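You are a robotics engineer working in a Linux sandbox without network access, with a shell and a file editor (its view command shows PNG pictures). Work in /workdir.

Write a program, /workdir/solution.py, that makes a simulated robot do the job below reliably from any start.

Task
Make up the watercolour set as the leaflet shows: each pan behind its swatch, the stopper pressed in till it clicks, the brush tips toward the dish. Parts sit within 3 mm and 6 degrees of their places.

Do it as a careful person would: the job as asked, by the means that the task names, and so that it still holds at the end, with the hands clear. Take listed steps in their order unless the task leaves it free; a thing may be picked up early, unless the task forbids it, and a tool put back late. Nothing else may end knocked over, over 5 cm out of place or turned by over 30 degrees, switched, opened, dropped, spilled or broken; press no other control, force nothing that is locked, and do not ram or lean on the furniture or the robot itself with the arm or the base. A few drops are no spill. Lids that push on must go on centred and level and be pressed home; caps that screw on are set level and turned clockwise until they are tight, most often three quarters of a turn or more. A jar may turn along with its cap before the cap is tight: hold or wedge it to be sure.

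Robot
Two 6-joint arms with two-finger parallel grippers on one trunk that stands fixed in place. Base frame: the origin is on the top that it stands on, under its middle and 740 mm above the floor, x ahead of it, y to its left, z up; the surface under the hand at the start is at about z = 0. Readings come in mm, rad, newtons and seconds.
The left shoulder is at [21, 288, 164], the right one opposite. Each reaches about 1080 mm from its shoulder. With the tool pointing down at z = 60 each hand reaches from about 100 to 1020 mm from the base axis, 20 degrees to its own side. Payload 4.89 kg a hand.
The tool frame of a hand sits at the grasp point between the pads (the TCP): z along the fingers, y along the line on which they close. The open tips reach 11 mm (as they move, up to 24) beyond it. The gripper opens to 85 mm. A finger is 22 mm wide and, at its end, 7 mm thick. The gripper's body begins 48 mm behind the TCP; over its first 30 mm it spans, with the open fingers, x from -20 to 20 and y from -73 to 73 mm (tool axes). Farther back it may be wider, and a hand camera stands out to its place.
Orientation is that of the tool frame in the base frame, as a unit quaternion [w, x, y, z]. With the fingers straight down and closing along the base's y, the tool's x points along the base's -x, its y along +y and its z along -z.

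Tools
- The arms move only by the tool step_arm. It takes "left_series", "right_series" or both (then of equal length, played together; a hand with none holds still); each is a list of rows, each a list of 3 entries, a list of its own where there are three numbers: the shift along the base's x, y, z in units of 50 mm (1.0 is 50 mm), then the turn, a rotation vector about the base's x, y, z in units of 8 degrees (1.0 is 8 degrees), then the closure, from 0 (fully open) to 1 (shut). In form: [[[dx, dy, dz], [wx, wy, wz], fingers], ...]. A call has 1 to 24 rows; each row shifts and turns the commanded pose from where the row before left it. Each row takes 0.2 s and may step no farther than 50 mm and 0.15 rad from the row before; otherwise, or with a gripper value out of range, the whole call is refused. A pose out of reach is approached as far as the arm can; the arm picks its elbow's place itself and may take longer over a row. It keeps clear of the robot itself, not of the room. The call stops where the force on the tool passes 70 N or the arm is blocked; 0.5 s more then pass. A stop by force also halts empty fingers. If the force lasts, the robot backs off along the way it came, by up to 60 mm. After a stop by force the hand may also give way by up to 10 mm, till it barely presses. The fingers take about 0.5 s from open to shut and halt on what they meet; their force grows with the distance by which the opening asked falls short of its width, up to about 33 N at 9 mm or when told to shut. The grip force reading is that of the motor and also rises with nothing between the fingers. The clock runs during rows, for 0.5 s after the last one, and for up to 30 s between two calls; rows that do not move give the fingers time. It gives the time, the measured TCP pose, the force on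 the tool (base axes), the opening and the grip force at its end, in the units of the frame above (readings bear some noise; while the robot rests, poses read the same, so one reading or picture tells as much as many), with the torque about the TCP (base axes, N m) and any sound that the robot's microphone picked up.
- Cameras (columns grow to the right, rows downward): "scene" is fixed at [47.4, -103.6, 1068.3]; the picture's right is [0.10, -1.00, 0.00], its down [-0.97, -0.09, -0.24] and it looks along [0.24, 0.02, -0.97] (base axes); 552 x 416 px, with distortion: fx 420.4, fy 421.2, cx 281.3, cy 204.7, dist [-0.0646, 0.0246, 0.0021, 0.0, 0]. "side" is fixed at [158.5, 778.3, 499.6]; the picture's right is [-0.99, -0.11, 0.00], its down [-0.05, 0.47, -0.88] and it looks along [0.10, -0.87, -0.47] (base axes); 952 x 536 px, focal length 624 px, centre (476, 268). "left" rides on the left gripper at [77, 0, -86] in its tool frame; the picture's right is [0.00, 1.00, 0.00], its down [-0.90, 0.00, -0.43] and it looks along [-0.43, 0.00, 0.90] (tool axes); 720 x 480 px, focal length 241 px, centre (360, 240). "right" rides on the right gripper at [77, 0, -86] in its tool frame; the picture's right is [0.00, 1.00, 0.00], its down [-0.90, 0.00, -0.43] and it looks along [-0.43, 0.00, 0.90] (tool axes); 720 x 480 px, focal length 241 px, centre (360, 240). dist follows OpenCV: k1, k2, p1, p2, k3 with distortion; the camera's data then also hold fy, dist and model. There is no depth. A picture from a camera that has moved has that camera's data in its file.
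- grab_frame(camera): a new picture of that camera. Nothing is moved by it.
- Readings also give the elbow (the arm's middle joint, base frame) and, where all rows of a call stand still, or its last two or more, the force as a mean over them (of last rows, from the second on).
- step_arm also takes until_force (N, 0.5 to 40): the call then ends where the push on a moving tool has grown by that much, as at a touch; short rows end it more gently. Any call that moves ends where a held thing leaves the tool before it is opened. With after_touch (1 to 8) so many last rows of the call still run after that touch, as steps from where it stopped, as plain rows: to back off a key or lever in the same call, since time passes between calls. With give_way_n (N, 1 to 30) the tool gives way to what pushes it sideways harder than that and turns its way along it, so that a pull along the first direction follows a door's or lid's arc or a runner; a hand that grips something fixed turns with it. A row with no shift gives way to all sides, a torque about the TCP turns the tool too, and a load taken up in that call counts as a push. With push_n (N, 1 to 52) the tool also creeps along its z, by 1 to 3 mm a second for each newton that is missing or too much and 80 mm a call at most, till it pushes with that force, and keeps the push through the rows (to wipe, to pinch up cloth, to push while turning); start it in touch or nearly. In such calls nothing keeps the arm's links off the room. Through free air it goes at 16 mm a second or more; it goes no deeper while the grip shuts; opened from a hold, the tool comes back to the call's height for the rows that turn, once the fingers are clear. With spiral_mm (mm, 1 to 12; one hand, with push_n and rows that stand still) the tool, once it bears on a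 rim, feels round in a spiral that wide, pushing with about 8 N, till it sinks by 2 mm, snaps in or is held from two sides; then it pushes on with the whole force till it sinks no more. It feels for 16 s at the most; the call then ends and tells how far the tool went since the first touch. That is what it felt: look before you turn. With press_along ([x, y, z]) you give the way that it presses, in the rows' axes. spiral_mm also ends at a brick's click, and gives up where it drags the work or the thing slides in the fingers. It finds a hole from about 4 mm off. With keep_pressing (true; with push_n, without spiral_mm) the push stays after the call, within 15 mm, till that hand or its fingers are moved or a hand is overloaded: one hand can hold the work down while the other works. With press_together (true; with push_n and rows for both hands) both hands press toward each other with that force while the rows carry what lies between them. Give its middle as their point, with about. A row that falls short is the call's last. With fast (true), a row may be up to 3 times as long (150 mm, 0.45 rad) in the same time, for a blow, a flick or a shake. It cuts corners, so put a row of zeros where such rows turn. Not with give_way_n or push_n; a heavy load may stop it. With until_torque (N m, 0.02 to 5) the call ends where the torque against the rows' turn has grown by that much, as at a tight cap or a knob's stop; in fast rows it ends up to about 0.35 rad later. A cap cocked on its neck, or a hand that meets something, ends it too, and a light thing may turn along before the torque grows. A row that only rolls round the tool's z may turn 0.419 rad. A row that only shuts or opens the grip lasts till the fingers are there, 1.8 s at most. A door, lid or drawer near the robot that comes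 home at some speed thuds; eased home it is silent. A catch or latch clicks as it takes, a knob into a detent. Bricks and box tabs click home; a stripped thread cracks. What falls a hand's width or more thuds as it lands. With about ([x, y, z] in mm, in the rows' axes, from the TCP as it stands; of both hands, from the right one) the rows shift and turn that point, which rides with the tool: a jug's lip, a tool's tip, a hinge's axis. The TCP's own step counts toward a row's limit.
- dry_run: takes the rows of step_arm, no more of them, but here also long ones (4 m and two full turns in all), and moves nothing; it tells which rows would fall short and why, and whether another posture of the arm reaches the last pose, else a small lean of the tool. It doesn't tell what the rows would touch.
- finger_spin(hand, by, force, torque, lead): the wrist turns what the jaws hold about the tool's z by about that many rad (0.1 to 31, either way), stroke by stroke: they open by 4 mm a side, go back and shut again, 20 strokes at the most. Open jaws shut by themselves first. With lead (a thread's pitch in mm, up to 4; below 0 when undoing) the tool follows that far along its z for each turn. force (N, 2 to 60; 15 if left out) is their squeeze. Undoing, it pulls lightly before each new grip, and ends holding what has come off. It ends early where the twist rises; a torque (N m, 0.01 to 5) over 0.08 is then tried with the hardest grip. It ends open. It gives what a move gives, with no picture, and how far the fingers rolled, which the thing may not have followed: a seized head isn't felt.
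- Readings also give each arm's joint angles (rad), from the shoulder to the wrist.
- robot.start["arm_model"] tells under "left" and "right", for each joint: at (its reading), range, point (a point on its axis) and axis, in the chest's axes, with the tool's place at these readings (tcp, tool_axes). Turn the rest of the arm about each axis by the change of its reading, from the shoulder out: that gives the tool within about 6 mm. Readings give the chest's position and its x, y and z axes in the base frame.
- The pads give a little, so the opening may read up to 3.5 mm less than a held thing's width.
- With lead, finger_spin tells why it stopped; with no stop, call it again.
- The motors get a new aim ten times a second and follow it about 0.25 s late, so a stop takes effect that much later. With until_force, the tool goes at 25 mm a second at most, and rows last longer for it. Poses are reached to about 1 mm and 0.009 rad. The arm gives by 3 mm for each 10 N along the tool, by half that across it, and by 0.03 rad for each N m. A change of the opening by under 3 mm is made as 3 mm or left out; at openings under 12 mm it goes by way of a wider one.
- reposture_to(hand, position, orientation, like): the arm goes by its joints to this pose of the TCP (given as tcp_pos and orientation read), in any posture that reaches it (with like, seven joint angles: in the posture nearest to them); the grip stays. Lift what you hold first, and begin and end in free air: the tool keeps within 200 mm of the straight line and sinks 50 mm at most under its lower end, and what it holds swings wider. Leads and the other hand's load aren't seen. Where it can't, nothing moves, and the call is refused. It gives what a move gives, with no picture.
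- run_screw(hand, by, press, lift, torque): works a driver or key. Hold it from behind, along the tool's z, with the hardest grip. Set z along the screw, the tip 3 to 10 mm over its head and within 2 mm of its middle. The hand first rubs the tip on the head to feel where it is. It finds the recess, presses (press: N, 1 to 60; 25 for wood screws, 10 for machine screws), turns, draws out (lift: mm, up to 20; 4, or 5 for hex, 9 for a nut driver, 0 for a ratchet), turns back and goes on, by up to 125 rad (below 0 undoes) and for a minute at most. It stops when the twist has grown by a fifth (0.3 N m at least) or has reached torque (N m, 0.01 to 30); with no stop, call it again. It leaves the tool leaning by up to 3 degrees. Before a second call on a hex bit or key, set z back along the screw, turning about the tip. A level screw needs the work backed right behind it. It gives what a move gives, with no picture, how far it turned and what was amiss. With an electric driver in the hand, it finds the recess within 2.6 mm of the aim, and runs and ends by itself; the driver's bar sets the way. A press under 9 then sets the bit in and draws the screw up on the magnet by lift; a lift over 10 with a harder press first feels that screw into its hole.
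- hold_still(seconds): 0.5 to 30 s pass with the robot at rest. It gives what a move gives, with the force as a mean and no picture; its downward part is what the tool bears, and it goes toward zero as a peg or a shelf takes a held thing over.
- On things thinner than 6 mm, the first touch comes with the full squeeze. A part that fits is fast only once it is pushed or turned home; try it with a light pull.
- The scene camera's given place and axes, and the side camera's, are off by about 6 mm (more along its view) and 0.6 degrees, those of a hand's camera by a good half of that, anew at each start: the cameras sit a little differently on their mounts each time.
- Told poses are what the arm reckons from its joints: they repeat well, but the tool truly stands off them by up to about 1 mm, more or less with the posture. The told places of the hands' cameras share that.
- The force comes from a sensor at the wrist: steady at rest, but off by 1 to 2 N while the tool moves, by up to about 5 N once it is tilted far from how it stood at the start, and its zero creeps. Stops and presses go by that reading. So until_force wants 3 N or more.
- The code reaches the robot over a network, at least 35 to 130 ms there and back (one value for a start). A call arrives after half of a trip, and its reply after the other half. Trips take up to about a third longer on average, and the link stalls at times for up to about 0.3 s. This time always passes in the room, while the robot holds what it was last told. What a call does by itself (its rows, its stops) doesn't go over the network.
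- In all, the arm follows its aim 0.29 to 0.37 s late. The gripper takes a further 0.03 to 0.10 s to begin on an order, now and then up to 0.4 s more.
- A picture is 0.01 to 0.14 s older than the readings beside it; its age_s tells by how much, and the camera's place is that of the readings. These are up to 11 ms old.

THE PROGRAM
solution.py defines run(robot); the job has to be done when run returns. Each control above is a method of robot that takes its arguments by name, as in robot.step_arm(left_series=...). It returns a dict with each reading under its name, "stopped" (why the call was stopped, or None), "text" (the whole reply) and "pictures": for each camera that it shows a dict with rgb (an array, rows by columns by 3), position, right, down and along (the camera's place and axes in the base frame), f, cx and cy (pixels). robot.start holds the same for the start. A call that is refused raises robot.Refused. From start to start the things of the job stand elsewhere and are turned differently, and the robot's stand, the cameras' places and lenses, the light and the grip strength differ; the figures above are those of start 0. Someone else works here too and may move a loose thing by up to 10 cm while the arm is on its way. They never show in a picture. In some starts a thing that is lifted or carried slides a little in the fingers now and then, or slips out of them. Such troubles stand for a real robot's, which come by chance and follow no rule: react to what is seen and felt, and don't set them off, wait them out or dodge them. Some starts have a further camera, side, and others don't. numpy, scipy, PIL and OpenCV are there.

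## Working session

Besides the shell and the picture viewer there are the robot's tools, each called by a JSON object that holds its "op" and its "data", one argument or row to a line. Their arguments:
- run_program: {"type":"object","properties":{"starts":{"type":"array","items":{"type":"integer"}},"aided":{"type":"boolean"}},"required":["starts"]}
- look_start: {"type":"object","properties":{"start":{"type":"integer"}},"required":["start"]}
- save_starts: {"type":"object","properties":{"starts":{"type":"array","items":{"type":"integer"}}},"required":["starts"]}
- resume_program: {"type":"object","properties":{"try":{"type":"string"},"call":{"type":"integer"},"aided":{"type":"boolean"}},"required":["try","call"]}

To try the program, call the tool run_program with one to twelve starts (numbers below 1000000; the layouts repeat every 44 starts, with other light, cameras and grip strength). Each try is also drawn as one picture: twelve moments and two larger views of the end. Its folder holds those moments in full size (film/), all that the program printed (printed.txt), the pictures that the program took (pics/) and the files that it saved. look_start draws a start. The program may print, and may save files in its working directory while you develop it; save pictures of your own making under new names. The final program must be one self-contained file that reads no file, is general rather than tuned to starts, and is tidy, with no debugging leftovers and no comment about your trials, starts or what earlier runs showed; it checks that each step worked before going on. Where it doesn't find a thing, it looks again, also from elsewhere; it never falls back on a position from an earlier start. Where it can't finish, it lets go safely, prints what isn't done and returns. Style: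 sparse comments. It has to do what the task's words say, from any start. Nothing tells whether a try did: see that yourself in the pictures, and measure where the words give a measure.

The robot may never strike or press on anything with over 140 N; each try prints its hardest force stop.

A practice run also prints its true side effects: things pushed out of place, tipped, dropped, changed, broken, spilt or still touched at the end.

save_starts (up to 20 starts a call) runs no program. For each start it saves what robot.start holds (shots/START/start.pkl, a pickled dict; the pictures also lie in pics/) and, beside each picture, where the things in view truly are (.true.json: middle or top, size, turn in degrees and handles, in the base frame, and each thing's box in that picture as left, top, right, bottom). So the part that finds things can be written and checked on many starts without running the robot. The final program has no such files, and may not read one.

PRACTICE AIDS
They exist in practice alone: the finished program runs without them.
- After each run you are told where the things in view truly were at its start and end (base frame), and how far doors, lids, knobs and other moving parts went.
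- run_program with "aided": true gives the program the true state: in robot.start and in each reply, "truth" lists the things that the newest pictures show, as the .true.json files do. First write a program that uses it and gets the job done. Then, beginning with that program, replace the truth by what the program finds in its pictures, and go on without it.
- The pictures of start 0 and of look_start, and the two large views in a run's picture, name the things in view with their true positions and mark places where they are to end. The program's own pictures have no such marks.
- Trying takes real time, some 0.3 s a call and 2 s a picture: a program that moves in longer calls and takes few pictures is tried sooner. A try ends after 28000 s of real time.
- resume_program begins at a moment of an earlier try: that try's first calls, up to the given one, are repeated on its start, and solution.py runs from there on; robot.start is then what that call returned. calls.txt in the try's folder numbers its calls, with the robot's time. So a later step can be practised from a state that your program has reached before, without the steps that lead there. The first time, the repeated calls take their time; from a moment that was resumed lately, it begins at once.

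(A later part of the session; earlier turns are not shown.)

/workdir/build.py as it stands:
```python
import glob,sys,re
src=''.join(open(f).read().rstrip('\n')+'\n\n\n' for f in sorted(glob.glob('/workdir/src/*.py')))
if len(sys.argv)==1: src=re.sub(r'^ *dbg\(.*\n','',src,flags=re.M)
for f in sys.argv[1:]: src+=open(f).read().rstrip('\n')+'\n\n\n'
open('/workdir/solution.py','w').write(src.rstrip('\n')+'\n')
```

View /workdir/v/a.png

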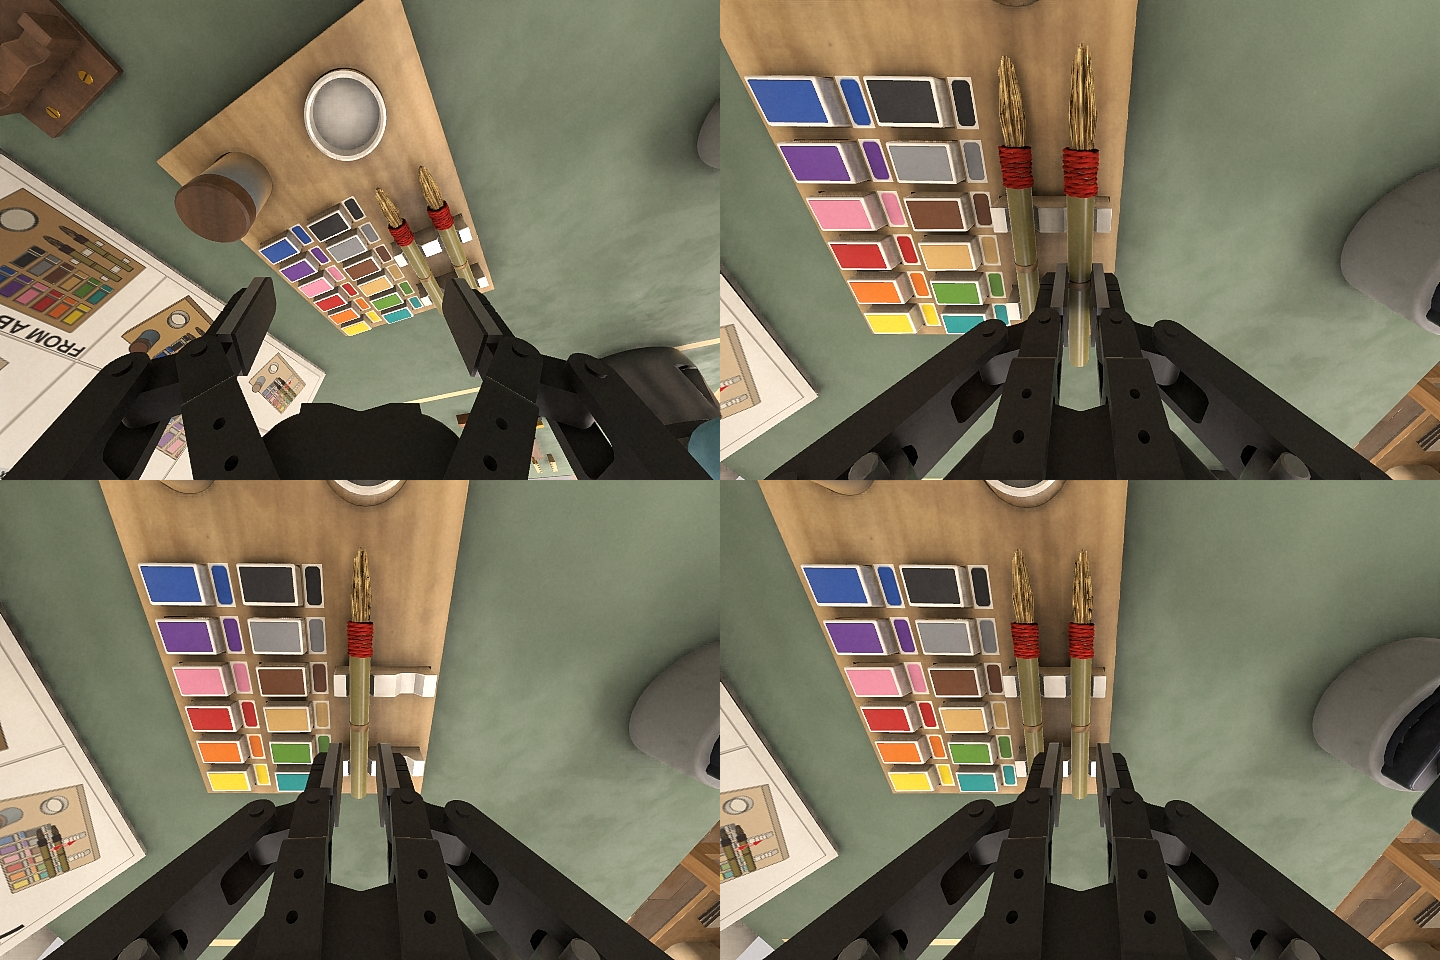

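```bash
cd /workdir && python build.py && wc -l solution.py && sed -n 1,390p solution.py
```

```text
1859 solution.py
"""Make up the watercolour set in the order of its leaflet.

Lengths are in mm and angles in rad, in the robot's base frame. The tray and each part have a frame of
their own, with its origin under the middle; parts are gripped across their y axis.
"""
import copy
import itertools
import math
from collections import Counter
from contextlib import suppress
from dataclasses import dataclass, field

import cv2
import numpy as np
from scipy.optimize import linear_sum_assignment
from scipy.spatial.distance import cdist
from scipy.spatial.transform import Rotation

PI = math.pi
UP = np.array([0.0, 0.0, 1.0])
HANDS = ('left', 'right')

# The tray: x runs from the yellow swatch toward the pot, y from the brushes toward the back row.
TRAY_SIZE = (256, 182, 18)
TRAY_TOP, FLOOR = 18.0, 12.0
WELLS = [(-107.9 + 27 * i, y) for y in (63.9, 11.9) for i in range(6)]
SWATCH_OFFSET = -22.75
SLOTS = [(-87.8, -52.9), (-25.9, -52.9)]
POT_RECESS, DISH_RECESS = (88.0, 48.0), (88.0, -40.0)
NOTCHES = [(-35.0, -38.0), (-35.0, -68.0)]
NOTCH_FLOOR, STAND_FLOOR, PLUG = FLOOR + 18, 18.0, 8.0
LEAFLET_WIDTH, LEAFLET_HEIGHT, LEAFLET_SLOPE = 418, 268, math.radians(59)

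FAR_WALL, RIGHT_WALL = 640.0, -520.0
ON_TABLE = np.array([4, 4, 0.01, 1e-4, 1e-4, 0.1])
ANYHOW = np.array([4, 4, 5, 0.2, 0.2, 0.1])

CAMERA_AT = np.array([77.0, 0.0, -86.0])
CAMERA_TILT = math.radians(25.5)


def rot(v):
    return cv2.Rodrigues(np.asarray(v, float))[0]


def rotvec(R):
    return Rotation.from_matrix(R).as_rotvec()


def rz(a):
    return rot([0, 0, a])


def norm(v):
    return np.linalg.norm(v, axis=-1)


def unit(v):
    v = np.asarray(v, float)
    return v / np.maximum(norm(v), 1e-9)[..., None]


def wrap(a, period=2 * PI):
    return (a + period / 2) % period - period / 2


def corners(xs, ys, zs):
    return np.array(list(itertools.product(xs, ys, zs)), float)


@dataclass
class Pose:
    p: np.ndarray
    R: np.ndarray = field(default_factory=lambda: np.eye(3))

    def __post_init__(self):
        self.p = np.array(self.p, float)

    def __call__(self, points):
        return np.asarray(points, float) @ self.R.T + self.p

    def __matmul__(self, other):
        return Pose(self(other.p), self.R @ other.R)

    def inv(self):
        return Pose(-self.p @ self.R, self.R.T)

    def shifted(self, d):
        return Pose(self.p + d, self.R)

    def at_height(self, z):
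        return Pose([self.p[0], self.p[1], z], self.R)

    @property
    def yaw(self):
        return math.atan2(self.R[1, 0] - self.R[0, 1], self.R[0, 0] + self.R[1, 1])

    @property
    def tilt(self):
        return math.acos(min(1.0, max(-1.0, self.R[2, 2])))


def flat(x, y, z=0.0, yaw=0.0):
    return Pose([x, y, z], rz(yaw))


def pointing_down(yaw=0.0, lean=0.0):
    """Tool axes. At yaw 0 the camera is on the robot's side; a lean above 0 lowers it."""
    return rz(yaw) @ rot([0, -lean, 0]) @ np.diag([-1.0, 1.0, -1.0])


def tip_reach(opening):
    """How far the finger tips stand beyond the TCP."""
    return math.sqrt(57.15 ** 2 - (opening / 2 - 5) ** 2) - 32.9


TABLE_COLOUR = np.array([0.86, 1.0, 0.88], np.float32)


def hand_outline(opening):
    """Convex pieces, in the tool frame, that cover the gripper as its own camera sees it."""
    t, h = tip_reach(opening) - 3, opening / 2
    pieces = [corners((-20, 20), (-40, 40), (-50, -84))]
    for s in (1, -1):
        end = corners((-11, 11), (s * h, s * (h + 7)), (t,))
        root = corners((-11, 11), (s * h, s * (h + 14)), (t - 38,))
        knuckle = corners((-18, 18), (s * (h - 1), s * (h + 19)), (t - 46,))
        elbow = corners((-14, 14), (s * (h + 20), s * (h + 33)), (t - 53,))
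        foot = corners((-18, 18), (s * 4, s * (62 + 0.3 * h)), (-75,))
        pieces += [np.r_[end, root], np.r_[root, knuckle], np.r_[knuckle, elbow, foot]]
    return pieces


class View:
    """A hand camera's picture, in colours that make the table's green 1 and white neutral."""

    def __init__(self, picture, hand, mount, opening, links, gain=None, leaflet=None):
        rgb = np.asarray(picture['rgb'], np.float32)
        self.hand, self.opening, self.links, self.leaflet = hand, opening, links, leaflet
        self.size = np.array(rgb.shape[1::-1])
        self.f = np.array([picture['f'], picture.get('fy', picture['f'])], float)
        self.c = np.array([picture['cx'], picture['cy']], float)
        if np.any(picture.get('dist', 0)):
            K = np.array([[self.f[0], 0, self.c[0]], [0, self.f[1], self.c[1]], [0, 0, 1]])
            rgb = cv2.undistort(rgb, K, np.asarray(picture['dist'], float))
        axes = np.array([picture['right'], picture['down'], picture['along']], float)
        self.told = Pose(picture['position'], Rotation.from_matrix(axes.T).as_matrix())
        c, s = math.cos(CAMERA_TILT), math.sin(CAMERA_TILT)
        self.tool = self.told @ Pose(CAMERA_AT, np.array([[0, -c, -s], [1, 0, 0], [0, -s, c]])).inv()
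        self.gain = self.table_gain(rgb, gain)
        self.img = np.maximum(rgb, 4) * self.gain
        self.set_mount(mount)

    @staticmethod
    def table_gain(rgb, earlier):
        px = cv2.blur(rgb, (5, 5))[::4, ::4].reshape(-1, 3) + 1
        px = px[px[:, 1] > 35]
        if earlier is None:
            green = px[px[:, 1] ** 2 > 1.2 * px[:, 0] * px[:, 2]]
            green = green[green[:, 0] < 1.08 * green[:, 1]]
            return TABLE_COLOUR / np.median(green if len(green) > 200 else px, 0)
        n = px * earlier / TABLE_COLOUR
        green = n[(np.abs(np.log(n[:, ::2] / n[:, 1:2])) < 0.06).all(1), 1]
        return earlier / np.float32(np.median(green)) if len(green) > 1500 else earlier

    def set_mount(self, mount):
        self.mount, self.camera = mount, self.told @ Pose(mount[:3], rot(mount[3:]))
        self.C = self.camera.p
        self._depth = None

    def local(self, points):
        return (np.asarray(points, float) - self.C) @ self.camera.R

    def project(self, points):
        q = self.local(points)
        return q[..., :2] / np.maximum(q[..., 2:], 1e-2) * self.f + self.c

    def ray(self, uv):
        q = (np.asarray(uv, float) - self.c) / self.f
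        return unit(np.concatenate([q, np.ones_like(q[..., :1])], -1) @ self.camera.R.T)

    def sample(self, uv):
        grid = np.clip(uv, -9, 9999).astype(np.float32).reshape(len(uv), -1, 2)
        out = cv2.remap(self.img, grid, None, cv2.INTER_LINEAR, borderMode=cv2.BORDER_REPLICATE)
        return out.reshape(uv.shape[:-1] + (3,))

    @property
    def depth(self):
        """How far each pixel sees before the robot or the leaflet is in the way."""
        if self._depth is None:
            w, h = map(int, self.size)
            rays = self.ray(np.stack(np.meshgrid(np.arange(3, w, 6), np.arange(3, h, 6)), -1))
            to = self.links[:, :3] - self.C
            along = rays @ to.T
            half = along ** 2 - norm(to) ** 2 + (self.links[:, 3] + 3) ** 2
            depth = np.where((half > 0) & (along > 0), along - np.sqrt(np.abs(half)), 2000).min(-1)
            if self.leaflet is not None:
                origin, rays = self.leaflet.inv()(self.C), rays @ self.leaflet.R
                normal = np.array([-math.sin(LEAFLET_SLOPE), 0, math.cos(LEAFLET_SLOPE)])
                t = (3 - origin @ normal) / np.minimum(rays @ normal, -1e-3)
                hit = origin + t[..., None] * rays
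                on = (np.abs(hit[..., 1]) < LEAFLET_WIDTH / 2 + 4) & (hit[..., 2] < LEAFLET_HEIGHT + 8) & (t > 0)
                depth = np.where(on, np.minimum(t, depth), depth)
            depth = cv2.resize(depth.astype(np.float32), (w, h), interpolation=cv2.INTER_NEAREST)
            self._depth = depth = cv2.erode(depth, np.ones((5, 5), np.uint8))
            depth[:3] = depth[-3:] = depth[:, :3] = depth[:, -3:] = 0
            for piece in hand_outline(self.opening):
                self.hide(self.tool(piece))
        return self._depth

    def hide(self, points):
        hull = cv2.convexHull(np.clip(self.project(points), -4000, 4000).round().astype(np.int32))
        cv2.fillConvexPoly(self.depth, hull, 0)
        cv2.polylines(self.depth, [hull], True, 0, 4)

    def without(self, solids):
        """A copy in which some convex solids count as hidden."""
        depth, view = self.depth.copy(), copy.copy(self)
        view._depth = depth
        for solid in solids:
            if self.local(solid)[:, 2].min() > 20:
                view.hide(solid)
        return view

    def sees(self, points):
        x, y = np.clip(self.project(points), 0, self.size - 1).round().astype(int).T
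        return (self.depth[y, x] > norm(points - self.C)) & (self.local(points)[:, 2] > 20)


class TopView:
    """Pictures fused on a level plane, with the colour measures that tell the parts apart."""

    def __init__(self, views, window, z, res):
        x0, y0, x1, y1 = window
        self.origin, self.res, self.z = np.array([x0, y0], float), res, z
        size = (int((x1 - x0) / res) + 1, int((y1 - y0) / res) + 1)
        total, weight = np.zeros(size[::-1] + (3,), np.float32), np.zeros(size[::-1], np.float32)
        xs, ys = (x0 + res * np.arange(size[0]))[None], (y0 + res * np.arange(size[1]))[:, None]
        for v in views:
            K = np.array([[v.f[0], 0, v.c[0]], [0, v.f[1], v.c[1]], [0, 0, 1]])
            plane = v.camera.R.T @ np.c_[[res, 0, 0], [0, res, 0], np.array([x0, y0, z]) - v.C]
            ahead = plane[2, 0] * (xs - x0) / res + plane[2, 1] * (ys - y0) / res + plane[2, 2] > 5
            far = np.sqrt((xs - v.C[0]) ** 2 + (ys - v.C[1]) ** 2 + (z - v.C[2]) ** 2).astype(np.float32)
            depth = cv2.warpPerspective(v.depth, K @ plane, size, flags=cv2.WARP_INVERSE_MAP | cv2.INTER_NEAREST)
            w = (ahead & (depth > far)) * (300 / far) ** 6
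            rgb = cv2.warpPerspective(v.img, K @ plane, size, flags=cv2.WARP_INVERSE_MAP | cv2.INTER_LINEAR)
            total += rgb * w[..., None]
            weight += w
        self.seen = (weight > 2e-3).astype(np.float32)
        self.rgb = np.where(self.seen[..., None] > 0, total / np.maximum(weight, 1e-9)[..., None], TABLE_COLOUR)
        r, g, b = cv2.split(np.log(self.rgb))
        self.white = np.minimum(np.minimum(r, g), b)
        self.light, self.red, self.blue = g, r - g, b - g

    def at(self, img, points):
        xy = ((np.asarray(points)[..., :2] - self.origin) / self.res).astype(np.float32)
        return cv2.remap(img.astype(np.float32), xy.reshape(1, -1, 2), None, cv2.INTER_LINEAR).reshape(xy.shape[:-1])

    def like(self, red, blue, width):
        return np.exp(-0.5 * ((self.red - red) ** 2 + (self.blue - blue) ** 2) / width ** 2).astype(np.float32)

    @property
    def table(self):
        return self.like(*np.log(TABLE_COLOUR[::2]), 0.07) * self.seen

    def ring(self, img, inner, outer):
        n = int(outer / self.res) + 1
        r = np.hypot(*np.mgrid[-n:n + 1, -n:n + 1]) * self.res
        kernel = (np.clip((outer - r) / self.res + 0.5, 0, 1) * np.clip((r - inner) / self.res + 0.5, 0, 1))
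        return cv2.filter2D(img, -1, (kernel / kernel.sum()).astype(np.float32))

    def sweep(self, score, maps, yaws):
        """The best of score(box) over the yaws; box(i, x, y, w, h) is map i's mean over a turned box."""
        h, w = self.seen.shape
        best, best_yaw = np.full((h, w), -9, np.float32), np.zeros((h, w), np.float32)
        for yaw in yaws:
            c, s = abs(math.cos(yaw)), abs(math.sin(yaw))
            size = (int(w * c + h * s) + 2, int(w * s + h * c) + 2)
            M = cv2.getRotationMatrix2D((w / 2, h / 2), math.degrees(yaw), 1)
            M[:, 2] += (size[0] - w) / 2, (size[1] - h) / 2
            turned = [cv2.warpAffine(m, M, size) for m in maps]
            means = {}

            def box(i, x, y, bw, bh):
                if (i, bw, bh) not in means:
                    means[i, bw, bh] = cv2.blur(turned[i], tuple(int(d / self.res) // 2 * 2 + 1 for d in (bw, bh)))
                shift = np.array([[1, 0, -x / self.res], [0, 1, -y / self.res]])
                return cv2.warpAffine(means[i, bw, bh], shift, size)

            found = cv2.warpAffine(score(box), M, (w, h), flags=cv2.WARP_INVERSE_MAP | cv2.INTER_LINEAR)
            best_yaw[found > best] = yaw
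            np.maximum(best, found, out=best)
        return best, best_yaw

    def peaks(self, score, yaw, least, apart, count):
        score, found = score.copy(), []
        for _ in range(count):
            _, top, _, at = cv2.minMaxLoc(score)
            if top < least:
                break
            found.append((top, *(self.origin + self.res * np.array(at)), 0.0 if yaw is None else float(yaw[at[::-1]])))
            cv2.circle(score, at, int(apart / self.res), -9, -1)
        return found


MAST = np.array([(0, 0, 0, 55), (0, 0, 25, 54), (0, 0, 55, 42)]
                + [(x, y, 90, 14) for x in range(-100, 61, 16) for y in (-14, 14)]
                + [(-0.38 * h, 0, 100 + h, 26) for h in range(20, 800, 30)] + [(20, -70, 1075, 130)], float)


def hand_spheres(opening):
    """Spheres (x, y, z, radius) that cover the fingers, the gripper's body and its camera, in the tool frame."""
    t, h = tip_reach(opening), opening / 2
    spheres = [(0, 0, -95, 41), (0, 0, -125, 41), (82, 0, -96, 30), (52, 0, -116, 20)]
    for s in (1, -1):
        spheres += [(x, s * (h + 3.5), t - z, 4) for x in (-8, 0, 8) for z in (4, 11, 19)]
        spheres += [(x, s * (h + y), t - z, r) for x in (-5, 5)
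                    for y, z, r in ((8, 11, 4), (9.5, 18, 4.5), (7, 28, 7), (9, 42, 13), (16, 58, 16))]
        spheres += [(0, s * 14, -70, 23), (0, s * (h / 2 + 26), -72, 22)]
    return np.array(spheres, float)


def carry(pose, spheres):
    return np.c_[pose(spheres[:, :3]), spheres[:, 3]]


def gap(a, b):
    return (cdist(a[:, :3], b[:, :3]) - a[:, 3:] - b[:, 3]).min()


class Chain:
    """One arm's joints, from the model that the robot gives."""
    RODS = [(74, 2), (62, 3), (62, 4), (52, 10), (62, 4), (42, 11), (43, 5), (43, 4), (43, 4)]
    SHOULDER, WRIST = slice(0, 13), slice(34, None)

    def __init__(self, model, chest, chest_axes):
        self.keep = keep = [i for i, a in enumerate(model['axis']) if np.linalg.norm(a) > 0.5]
        B = np.asarray(chest_axes, float)
        self.q0 = np.asarray(model['at'], float)[keep]
        self.range = np.asarray(model['range'], float)[keep]
        self.point = np.asarray(model['point'], float)[keep] @ B + chest
        self.axis = unit(np.asarray(model['axis'], float)[keep] @ B)
        self.tcp = np.asarray(model['tcp'], float) @ B + chest
        self.tool = Rotation.from_matrix((np.asarray(model['tool_axes'], float) @ B).T).as_matrix()
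        self.rod, self.share, self.radius = map(np.array, zip(*[
            (i, k / (n - 1), r) for i, (r, n) in enumerate(self.RODS) for k in range(n)]))

    def forward(self, q):
        R, t = np.eye(3), np.zeros(3)
        points, axes = np.empty((6, 3)), np.empty((6, 3))
        for i in range(6):
            points[i], axes[i] = R @ self.point[i] + t, R @ self.axis[i]
            R = R @ rot(self.axis[i] * (q[i] - self.q0[i]))
            t = points[i] - R @ self.point[i]
        return Pose(R @ self.tcp + t, R @ self.tool), points, axes

    def links(self, q):
        """Spheres that cover the arm from its foot to the flange."""
        _, points, axes = self.forward(q)
        foot, shoulder, elbow, wrist1, wrist2, flange = points
        knee = wrist2 + (flange - wrist2) @ axes[4] * axes[4]
        out, across, back, up = unit([shoulder - foot, wrist2 - wrist1, wrist2 - knee, knee - flange])
        a, b = np.array([(foot * [1, 1, 0.05], foot * [1, 1, 0.3]), (foot * [1, 1, 0.55], foot + 15 * UP),
                         (foot, shoulder + 12 * out), (shoulder, elbow + 131 * out), (elbow + 143 * out, elbow),
                         (elbow, wrist1), (wrist1 - 14 * across, wrist2), (wrist2 + 14 * back, knee),
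                         (knee + 14 * up, flange)])[self.rod].transpose(1, 0, 2)
        return np.c_[a + self.share[:, None] * (b - a), self.radius]

    def inverse(self, pose):
        """The joint angles for a tool pose in the arm's starting posture, or None if it is out of reach."""
        q = self.q0.copy()
        now, then = pose([0, 0, -242]) - self.point[0], self.tcp - 242 * self.tool[:, 2] - self.point[0]
        swing = wrap(math.atan2(now[1], now[0]) - math.atan2(then[1], then[0]))
        q[0] += swing * self.axis[0, 2]
        q[5] += wrap(Pose(pose.p, pose.R @ self.tool.T).yaw - swing) * self.axis[5, 2]
        for _ in range(16):
            tool, points, axes = self.forward(q)
            err = np.r_[pose.p - tool.p, 200 * cv2.Rodrigues(pose.R @ tool.R.T)[0].ravel()]
            if np.abs(err).max() < 0.5:
                q[5] = wrap(q[5])
                inside = (q > self.range[:, 0] + 0.06).all() and (q < self.range[:, 1] - 0.06).all()
                return q if inside and q[2] > 0.3 and 0.35 < q[4] * np.sign(self.q0[4]) < 2.8 else None
            J = np.r_[np.cross(axes, tool.p - points).T, 200 * axes.T]
            dq = np.linalg.solve(J.T @ J + 20 * np.eye(6), J.T @ err)
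            q += dq / max(1, np.abs(dq).max() / 0.5)
        return None


BLUE, LIGHT, RED = np.array([(0.1, 0.2, 0.7), (0.35, 0.45, 0.2), (0.5, -0.5, 0.0)])
ANY = np.zeros(3)
```

```bash
cd /workdir && sed -n 391,870p solution.py
```

```text
def edge_line(a, b, out, rise, step=2.0):
    """Rows of point, direction, outward normal, and the colour mix that rises outward."""
    a, b = np.array(a, float), np.array(b, float)
    n = max(2, int(norm(b - a) / step) + 1)
    return np.c_[np.linspace(a, b, n), np.tile(np.r_[unit(b - a), out, rise], (n, 1))]


def edge_box(x, y, z, w, h, rise, step=2.0, trim=2.0):
    rows = []
    for s in (1, -1):
        ex, ey = x + s * w / 2, y + s * h / 2
        rows.append(edge_line((ex, y - h / 2 + trim, z), (ex, y + h / 2 - trim, z), (s, 0, 0), rise, step))
        rows.append(edge_line((x - w / 2 + trim, ey, z), (x + w / 2 - trim, ey, z), (0, s, 0), rise, step))
    return np.concatenate(rows)


def edge_circle(x, y, z, r, rise, n=48):
    a = np.arange(n) * 2 * PI / n
    out = np.c_[np.cos(a), np.sin(a), np.zeros(n)]
    return np.c_[[x, y, z] + r * out, np.cross(UP, out), out, np.tile(rise, (n, 1))]


def edge_silhouette(view, pose, solid):
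    """The outline of a convex solid as this view sees it."""
    eye = pose.inv()(view.C)
    hull = solid[cv2.convexHull(view.project(pose(solid)).astype(np.float32), returnPoints=False).ravel()]
    rows = []
    for a, b in zip(hull, np.roll(hull, -1, 0)):
        out = unit(np.cross(b - a, a - eye))
        n = max(1, round(norm(b - a) / 2.5))
        points = a + (np.arange(n)[:, None] + 0.5) / n * (b - a)
        rows.append(np.c_[points, np.tile(np.r_[unit(b - a), out * np.sign(out @ (a - solid.mean(0))), ANY], (n, 1))])
    return np.concatenate(rows)


def cylinder(r, z0, z1):
    return np.concatenate([edge_circle(0, 0, z, r, ANY, 40)[:, :3] for z in (z0, z1)])


def tray_outline():
    return edge_box(0, 0, TRAY_TOP, *TRAY_SIZE[:2], (-1, 0, 0), 6, 5)


def tray_edges():
    rows = [tray_outline()]
    for x, y in WELLS:
        rows.append(edge_box(x, y, TRAY_TOP, 21.1, 32.2, (0.6, 0.4, 0), 5, 4))
        rows.append(edge_box(x + 0.1, y + SWATCH_OFFSET, TRAY_TOP + 0.4, 19.0, 8.2, BLUE, 3, 2.5))
    rows += [edge_box(x, y, TRAY_TOP, 15.0, 62.9, (0.6, 0.4, 0), 4, 3) for x, y in SLOTS]
    rows.append(edge_circle(*POT_RECESS, TRAY_TOP, 20.7, (0.6, 0.4, 0), 32))
    rows.append(edge_circle(*DISH_RECESS, TRAY_TOP, 24.7, (0.6, 0.4, 0), 32))
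    return np.concatenate(rows)


@dataclass
class Matches:
    view: View
    points: np.ndarray
    pixels: np.ndarray
    normals: np.ndarray
    sought: int

    def linearise(self, pose):
        """Misses in pixels, their slope by the points' places in the camera's frame, and those places."""
        q = self.view.local(pose(self.points))
        miss = ((q[:, :2] / q[:, 2:] * self.view.f + self.view.c - self.pixels) * self.normals).sum(1)
        g = self.normals * self.view.f / q[:, 2:]
        return miss, np.c_[g, -(g * q[:, :2]).sum(1) / q[:, 2]], q

    def agreeing(self, pose):
        """How many points lie on their edges, allowing for the glare that widens bright things."""
        miss = self.linearise(pose)[0]
        return max(int((np.abs(miss - glare) < 0.9).sum()) for glare in (-0.4, 0, 0.4))


def hue_first(step):
    """The colour mix that shows up a step between two colours, with its hue counting for more than a shadow."""
    level = step.mean(1, keepdims=True)
    return (level + 8 * (step - level)) / np.maximum(np.hypot(2.4 * level, 4 * norm(step - level)[:, None]), 1e-6)


def match_edges(view, edges, pose, reach, least=0.05):
    """Looks for each edge point across its edge, up to reach pixels from where the pose puts it."""
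    P = pose(edges[:, :3])
    seen = view.sees(P)
    edges, P = edges[seen], P[seen]
    uv = view.project(P)
    if not len(P):
        return Matches(view, P, uv, uv, 0)
    along = unit(view.project(P + 0.1 * edges[:, 3:6] @ pose.R.T) - uv)
    across = along[:, ::-1] * [-1, 1]
    outward = ((view.project(P + 0.1 * edges[:, 6:9] @ pose.R.T) - uv) * across).sum(1)
    across *= np.where(outward < 0, -1, 1)[:, None]
    s = np.arange(-reach - 1, reach + 1.01, 0.5)
    line = uv[:, None] + s[None, :, None] * across[:, None]
    profile = sum(view.sample(line + k * along[:, None]) for k in (-1.2, 0, 1.2)) / 3
    step = profile[:, -3:].mean(1) - profile[:, :3].mean(1)
    mix = np.where(edges[:, 9:].any(1, keepdims=True), edges[:, 9:], hue_first(step))
    profile = (profile * mix[:, None]).sum(2)
    slope = profile[:, 2:] - profile[:, :-2]
    a, b, c = slope[:, :-2], slope[:, 1:-1], slope[:, 2:]
    s = s[2:-2]
    strength = np.where((b >= a) & (b >= c), b, -1)
    i = (strength * (1 - 0.5 * (s / reach) ** 2)).argmax(1)
    a, b, c, strength = (m[np.arange(len(i)), i] for m in (a, b, c, strength))
    offset = s[i] + 0.25 * (a - c) / np.minimum(a - 2 * b + c, -1e-6)
    ok = strength > least
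    return Matches(view, edges[ok, :3], (uv + offset[:, None] * across)[ok], across[ok], len(edges))


def robust(miss, scale):
    return 1 / (1 + (miss / scale) ** 2) ** 2


@dataclass
class Fit:
    pose: Pose
    support: float
    count: int
    spread: np.ndarray


def fit_pose(views, edges_of, start, leeway, reaches, axes=np.eye(3), pivot=(0, 0, 0), least=0.05):
    """Refines a pose on edges. leeway: how far it may well be off, in shifts and turns on the given axes."""
    pose, prior = start, np.diag(1 / np.asarray(leeway, float) ** 2)
    H, matches = prior, []
    for reach in reaches:
        matches = [match_edges(v, edges_of(v, pose), pose, reach, least) for v in views]
        for scale in (reach, max(0.8, reach / 2), max(0.8, reach / 4)):
            centre = pose(pivot)
            away = np.r_[(centre - start(pivot)) @ axes, rotvec(pose.R @ start.R.T) @ axes]
            H, b = prior.copy(), prior @ away
            for m in matches:
                miss, g, _ = m.linearise(pose)
                g = g @ m.view.camera.R.T
                J = np.c_[g @ axes, np.cross(pose(m.points) - centre, g) @ axes]
                w = robust(miss, scale) / max(0.7, scale / 2) ** 2
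                H += J.T @ (J * w[:, None])
                b += J.T @ (w * miss)
            step = -np.linalg.solve(H, b)
            turn = rot(axes @ step[3:])
            pose = Pose(centre + axes @ step[:3] + turn @ (pose.p - centre), turn @ pose.R)
    count = sum(m.agreeing(pose) for m in matches)
    sought = sum(m.sought for m in matches)
    return Fit(pose, count / max(sought, 1), count, np.sqrt(np.diag(np.linalg.inv(H))))


def calibrate(views, tray, mounts):
    """Finds how each camera truly sits on its hand, along with the tray's pose, from views of the tray."""
    outline, edges = tray_outline(), tray_edges()
    mounts = {h: m.copy() for h, m in mounts.items()}
    prior = np.r_[np.full(3, 1e-6), np.tile(1 / np.array([4, 4, 4, 0.007, 0.007, 0.007]) ** 2, 2)]
    for turn, reach in enumerate((14, 10, 6, 4, 3, 2, 2)):
        matches = [match_edges(v, outline if turn < 3 else edges, tray, reach) for v in views]
        for scale in (reach, max(1, reach / 2), max(1, reach / 4)):
            H, b = np.diag(prior), prior * np.r_[0, 0, 0, mounts['left'], mounts['right']]
            for m in matches:
                miss, g, q = m.linearise(tray)
                world = g @ m.view.camera.R.T
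                J = np.zeros((len(miss), 15))
                J[:, :3] = np.c_[world[:, :2], np.cross(tray(m.points) - tray.p, world)[:, 2]]
                k = 3 + 6 * HANDS.index(m.view.hand)
                J[:, k:k + 6] = -np.c_[g, np.cross(q, g)]
                w = robust(miss, scale) / 9
                H += J.T @ (J * w[:, None])
                b += J.T @ (w * miss)
            step = -np.linalg.solve(H, b)
            tray = flat(tray.p[0] + step[0], tray.p[1] + step[1], 0, tray.yaw + step[2])
            mounts = {h: mounts[h] + step[3 + 6 * i:9 + 6 * i] for i, h in enumerate(HANDS)}
            for v in views:
                v.set_mount(mounts[v.hand])
    return tray, mounts


def mean_colour(views, points):
    total, weight = np.zeros(3), 1e-12
    for v in views:
        w = v.sees(points) * (200 / norm(points - v.C)) ** 6
        total, weight = total + w @ np.log(v.sample(v.project(points))), weight + w.sum()
    return total / weight


def colour_gap(a, b):
    """How unlike two paints are; brightness counts for less than hue, and dark channels for less than bright ones."""
    d = 2 * (np.logaddexp(a, 0) - np.logaddexp(b, 0))
    level = d.mean(-1, keepdims=True)
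    return np.hypot(norm(d - level), 0.35 * level[..., 0])


def swatch_colours(views, tray):
    return np.array([mean_colour(views, tray(corners((x - 5, x, x + 5), y + SWATCH_OFFSET + np.array([-1, 1]),
                                                     (TRAY_TOP,)))) for x, y in WELLS])


def find_tray(views):
    top = TopView(views, (0, -480, 720, 480), TRAY_TOP, 5)
    wood = top.like(0.16, -0.32, 0.09)
    w, h, _ = TRAY_SIZE
    score, yaw = top.sweep(lambda box: 2 * box(0, 0, 0, w, h) - 1.5 * box(0, 0, 0, w + 40, h + 40), [wood],
                           np.radians(np.arange(0, 180, 4)))
    for _, x, y, yaw in top.peaks(score, yaw, 0.25, 100, 1):
        bare = corners(range(50, 125, 8), (-78, -4, 4, 78), (0,))
        both = [flat(x, y, 0, yaw), flat(x, y, 0, yaw + PI)]
        swatches = np.array([(u, v + SWATCH_OFFSET, 0) for u, v in WELLS])
        return max(both, key=lambda t: top.at(wood, t(bare)).mean() - top.at(wood, t(swatches)).mean())
    return None


def find_leaflet(views):
    """The pose of the middle of the leaflet's lower edge, with x pointing behind it."""
    top = TopView(views, (250, -520, 720, 520), 4, 3)
    paper, w = top.like(0, -0.02, 0.06) * (top.light > 0.1), LEAFLET_WIDTH

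    def score(box):
        ends = np.maximum(*[box(0, 8, s * (w / 2 + 20), 9, 20) for s in (1, -1)])
        return box(0, 8, 0, 9, w) - box(0, -10, 0, 9, w) - 0.3 * ends

    for _, x, y, yaw in top.peaks(*top.sweep(score, [paper], np.radians(np.arange(-40, 41, 1.5))), 0.3, 100, 1):
        run = np.array([1 / math.tan(LEAFLET_SLOPE), 0, 1])
        left, right = np.array([0, w / 2, 6]), np.array([0, -w / 2, 6])
        edges = np.r_[edge_line(left, right, (-1, 0, 0), -BLUE, 8),
                      edge_line(left, left + 150 * run, (0, 1, 0), -BLUE, 8),
                      edge_line(right, right + 150 * run, (0, -1, 0), -BLUE, 8)]
        return fit_pose(views, lambda v, p: edges, flat(x, y, 0, yaw), ON_TABLE * 5, (14, 8, 4)).pose
    return None


def find_bounds(views):
    """How far the table top is seen to go, ahead and to the right."""
    top = TopView(views, (100, -760, 860, 400), 0, 4)
    table = top.table > 0.4
    rows = np.nonzero(table[:, :100].mean(1) > 0.3)[0]
    right = top.origin[1] + top.res * rows.min() if len(rows) else RIGHT_WALL
    columns = np.nonzero(table[int((right + 20 - top.origin[1]) / top.res):].mean(0) > 0.12)[0]
    return top.origin[0] + top.res * columns.max() if len(columns) else FAR_WALL, right


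def style(leans, along=0.0, up=0.0):
    return [(math.radians(lean), np.array([along, 0, up])) for lean in leans]


class Kind:
    """What a sort of part looks like and how it is held.

    period: the turn after which it looks the same (0 if round). seen_at, res, least: the height, grain and least
    score of the top view in which it is sought. grip: where the finger tips go. turns: the ways round to grip it.
    styles: batches of the tool's lean and the grip's offset, in the order in which they are tried. sway: how far
    it is likely to swing in the grip. entry: how deep it goes into its place. needs: what it rests on there.
    """
    period, turns, entry, sway = 0, np.arange(24) * PI / 12, 6.0, 0.003
    paint, needs, leeway, frame = np.zeros((1, 3)), None, ANYHOW, flat(0, 0)
    styles = [style([0, -12, 12]), style([-24, 22]), style([0, -12], up=3.8), style([-36]), style([-48])]

    def __init__(self):
        self.upright = self
        rolls = {0: (0,), PI: (0, PI / 2), 2 * PI: ()}[self.period]
        self.fallen = [Fallen(self, PI / 2, roll) for roll in rolls] + [Fallen(self, PI, roll) for roll in rolls[:1]]

    def tint(self, top):
        return np.clip((top.white - 0.2) / 0.25, 0, 1)

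    def spot(self, views, window, z, count):
        top = TopView(views, window, z + self.seen_at, self.res)
        return [flat(x, y, z, yaw) for _, x, y, yaw in top.peaks(*self.score(top), self.least, 14, count)]

    def fit(self, views, pose, colour, leeway=ON_TABLE, reaches=(4, 3, 2), axes=np.eye(3)):
        return fit_pose(views, lambda v, p: self.edges(v, p, colour), pose, leeway, reaches, axes, self.grip)

    def shows_top(self, views, pose, colour):
        """Above 0 where the views bear out that the part's top is where a pose has it, below 0 where they deny it."""
        top = pose(self.size[2] * UP)
        facing = [v for v in views if v.sees(top[None])[0] and unit(v.C - top) @ pose.R[:, 2] > 0.2]
        return self.fit(facing, pose, colour, ANYHOW / 10, (2, 2)).support - 0.7 if facing else 0.0

    def width(self, turn):
        return self.size[int(abs(math.cos(turn)) > 0.5)]

    def hold(self, turn, lean, offset):
        """The tool's pose in the part's frame."""
        R, (x, _, z) = pointing_down(turn, lean), self.grip + offset
        low = z + 11 * abs(math.sin(lean))
        middle = min((low + self.size[2]) / 2, low + 8)
        ahead = (middle - low) / math.cos(lean) - tip_reach(self.width(turn))
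        return Pose([x, 0, middle] + R[:, 2] * ahead, R)

    def ways_round(self, pose):
        turns = {0: np.arange(12) * PI / 6, PI: (0, PI), 2 * PI: (0,)}[self.period]
        return [pose @ flat(0, 0, 0, turn) for turn in turns]

    def landings(self, goal, turn, lean):
        """The poses in which a grip may set the part down at a goal."""
        return self.ways_round(goal)

    def hull(self):
        x, y, z = self.size / 2
        return corners((-x, x), (-y, y), (0, 2 * z)) if self.period else cylinder(x, 0, 2 * z)

    def spheres(self):
        x, y, z = self.size / 2
        if not self.period:
            return np.c_[cylinder(x - 3, 3, 2 * z - 3)[::4], np.full(20, 3)]
        points = corners(*[np.linspace(3 - h, h - 3, 2 + int(h / 10)) for h in (x, y)], (3, 2 * z - 3))
        return np.c_[points, np.full(len(points), 3)]


class Fallen(Kind):
    """A part upside down, or on its side with its top toward x. It is righted by quarter turns of the hand."""
    res, least = 1.5, 0.35
    styles = [style([-50, 40, -56, 34]), style([0, -12, 12]), style([-24, 22, 0], up=4)]

    def __init__(self, upright, pitch, roll):
        R = rot([0, pitch, 0]) @ rz(roll)
        self.upright, self.size = upright, np.abs(R @ upright.size)
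        self.grip, self.seen_at = self.size[2] / 2 * UP, self.size[2] - 0.15 * self.size[2] * (not upright.period)
        self.frame = Pose(self.grip - R[:, 2] * upright.size[2] / 2, R)
        self.period = upright.period if pitch == PI else 2 * PI
        self.turns = upright.turns if pitch == PI else (0, PI, PI / 2, -PI / 2)

    def hull(self):
        return self.frame(self.upright.hull())

    def spheres(self):
        return carry(self.frame, self.upright.spheres())

    def edges(self, view, pose, colour):
        hull = self.hull()
        top = hull[hull[:, 2] > hull[:, 2].max() - 0.01]
        return np.concatenate([edge_silhouette(view, pose, solid) for solid in (hull, top) if len(solid) > 3])

    def score(self, top):
        w, h, _ = self.size * (1 if self.period else 0.9)

        def patch(box):
            around = [box(0, s * (w / 2 + 5), 0, 4, h) for s in (1, -1)]
            around += [box(0, 0, s * (h / 2 + 5), w, 4) for s in (1, -1)]
            return box(0, 0, 0, w - 2, h - 2) - np.mean(around, 0)

        return top.sweep(patch, [self.upright.tint(top)], np.radians(np.arange(0, 180, 10)))

    def hold(self, turn, lean, offset):
        R, slant = pointing_down(turn, lean), 0.95 if abs(lean) > 0.5 else abs(lean)
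        room = min(self.size[2], self.width(turn + PI / 2)) if abs(lean) > 0.5 else self.size[2]
        depth = min(6, (room / 2 - 2 - 11 * math.sin(slant)) / math.cos(slant)) - offset[2]
        return Pose(self.grip + R[:, 2] * (depth - tip_reach(self.width(turn))), R)

    def landings(self, goal, turn, lean):
        """A steep lean is for tipping the part toward upright. Its top never lands facing the robot's trunk."""
        R = np.eye(3)
        if abs(lean) > 0.5:
            R = rot(rz(turn)[:, 1] * math.copysign(PI / 2, lean))
            if (R @ self.frame.R)[2, 2] < self.frame.R[2, 2] + 0.5:
                return []
        tipped = Pose(-R @ self.grip * (1, 1, 0) - (self.hull() @ R[2]).min() * UP, R)
        poses = [goal @ flat(0, 0, 0, yaw) @ tipped for yaw in np.arange(8) * PI / 4]
        return [pose for pose in poses if (pose @ self.frame).R[0, 2] > -0.3]


class Pan(Kind):
    size, period = np.array([20, 31, 15.0]), PI
    grip, turns = (0, 0, 6.8), (0, PI, PI / 2, -PI / 2)
    seen_at, res, least = 15, 1.0, 0.15
    paint = corners((-4, 0, 4), (-9, -3, 3, 9), (15,))

    def edges(self, view, pose, colour):
        mix = np.maximum(2 - np.exp(colour), 0.05)
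        return edge_box(0, 0, 15.3, 16.4, 27.4, mix / mix.sum(), 1.5)

    def score(self, top):
        def rim(box):
            sides = [box(0, 9.1 * s, 0, 1, 25) - np.maximum(box(0, 5.5 * s, 0, 1, 21), box(0, 13 * s, 0, 1, 25))
                     for s in (1, -1)]
            sides += [box(0, 0, 14.6 * s, 15, 1) - np.maximum(box(0, 0, 11 * s, 11, 1), box(0, 0, 18.5 * s, 15, 1))
                      for s in (1, -1)]
            sides = np.minimum(sides, 0.4)
            return sides.mean(0) + sides.min(0)

        return top.sweep(rim, [top.white], np.radians(np.arange(0, 180, 7.5)))


class Rest(Kind):
    size, period = np.array([14, 62, 24.0]), PI
    grip, turns, sway = (0, 0, 8.5), (PI / 2, -PI / 2, 0, PI), 0.03
    seen_at, res, least = 22, 1.5, 0.15

    def edges(self, view, pose, colour):
        flats = [(-30, -24.5, 24), (-18.5, -11.5, 18), (-5.5, 5.5, 24), (11.5, 18.5, 18), (24.5, 30, 24)]
        rows = [edge_line((7 * s, a, z), (7 * s, b, z), (s, 0, 0), -BLUE, 1.5) for a, b, z in flats for s in (1, -1)]
        return np.concatenate(rows + [edge_line((-5, 31 * s, 24), (5, 31 * s, 24), (0, s, 0), -BLUE, 1.2)
                                      for s in (1, -1)])

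    def score(self, top):
        def bar(box):
            inside = np.minimum.reduce([box(0, 0, y, 9, 17) for y in (-20, 0, 20)])
            around = [box(0, 13 * s, 0, 4, 56) for s in (1, -1)] + [box(0, 0, 37 * s, 10, 4) for s in (1, -1)]
            return inside - 0.5 * np.mean(around, 0) - 0.5 * np.max(around, 0)

        return top.sweep(bar, [np.clip(top.white, -0.15, 0.6)], np.radians(np.arange(0, 180, 6)))


class Dish(Kind):
    size, grip = np.array([48, 48, 18.0]), (0, 0, 7.5)
    seen_at, res, least = 18, 1.0, 0.15

    def edges(self, view, pose, colour):
        return np.r_[edge_circle(0, 0, 18, 24, -BLUE, 60), edge_circle(0, 0, 18, 21, LIGHT, 40)]

    def score(self, top):
        white = np.clip(top.white, -0.15, 0.6)
        neutral = top.ring(top.like(0, 0, 0.06), 0, 22)
        return (top.ring(white, 21, 24) - top.ring(white, 26, 30)) * neutral, None


class Pot(Kind):
    size, grip = np.array([40, 40, 42.0]), (0, 0, 18.0)
    seen_at, res, least = 42, 1.0, 0.2

    def edges(self, view, pose, colour):
        return np.r_[edge_circle(0, 0, 42, 20, -BLUE), edge_circle(0, 0, 42, 17, LIGHT)]

    def tint(self, top):
        return top.like(-0.27, 0.14, 0.13)

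    def score(self, top):
        rim = top.ring(top.light, 17, 20) - top.ring(top.light, 11, 15.5)
        return top.ring(self.tint(top), 0, 20) * (0.4 + np.clip(rim, 0, 1)), None


class Stopper(Kind):
    size, grip, entry = np.array([40, 40, 20.0]), (0, 0, 8.5), PLUG
    seen_at, res, least, needs = 20, 1.5, 0.4, Pot
    head = np.r_[cylinder(20.5, 8, 19), cylinder(19.5, 19, 20)]

    def edges(self, view, pose, colour):
        return edge_silhouette(view, pose, self.head)

    def hull(self):
        return np.r_[cylinder(15, 0, 8), cylinder(20.7, 8, 20)]

    def tint(self, top):
        return top.like(0.2, -0.17, 0.09)

    def score(self, top):
        brown = self.tint(top)
        return top.ring(brown, 0, 19) - top.ring(brown, 23, 31), None


class Brush(Kind):
    size, period = np.array([154, 12, 12.0]), 2 * PI
    grip, turns, sway = (-22, 0, -4.0), (0, PI), 0.03
    styles = [style([0, -12, 12]), style([-24, 22]), style([0, -12], up=5.5), style([-36])]
    styles += [style([0, -12, 22, -24], along, 5.5) for along in (11, -11, 52, 30, -30, -46, 62)]
    seen_at, res, least, needs, leeway = 9, 1.5, 0.45, Rest, ANYHOW * (1, 1, 1, 0.001, 1, 1)
    handle = np.r_[cylinder(6, -75.5, 27.5), cylinder(4.5, -77, -76)][:, [2, 0, 1]] + [0, 0, 6]

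    def edges(self, view, pose, colour):
        rows = edge_silhouette(view, pose, self.handle)
        arcs = [edge_circle(0, 0, x, 6.6, -RED, 28) for x in (27.5, 45)]
        for arc, s in zip(arcs, (-1, 1)):
            arc[:, 6:9] = 0, 0, s
            arc[:, :9] = arc[:, [2, 0, 1, 5, 3, 4, 8, 6, 7]]
        arcs = np.concatenate(arcs)
        arcs = arcs[unit(arcs[:, 1:3]) @ unit((pose.inv()(view.C) - [0, 0, 6])[1:]) > 0.4]
        arcs[:, 2] += 6
        return np.r_[rows[rows[:, 0] < 24], arcs]

    def score(self, top):
        def stick(box):
            flanks = np.maximum(box(0, -25, 13, 90, 4), box(0, -25, -13, 90, 4))
            return 0.5 * (box(0, -25, 0, 100, 7) - flanks + box(1, 36, 0, 15, 7))

        return top.sweep(stick, [top.like(0.05, -0.43, 0.1), np.clip(top.red - 0.4, 0, 0.8) / 0.8],
                         np.radians(np.arange(0, 360, 5)))


KINDS = PAN, REST, DISH, POT, STOPPER, BRUSH = Pan(), Rest(), Dish(), Pot(), Stopper(), Brush()


CRUISE = 46.0
```

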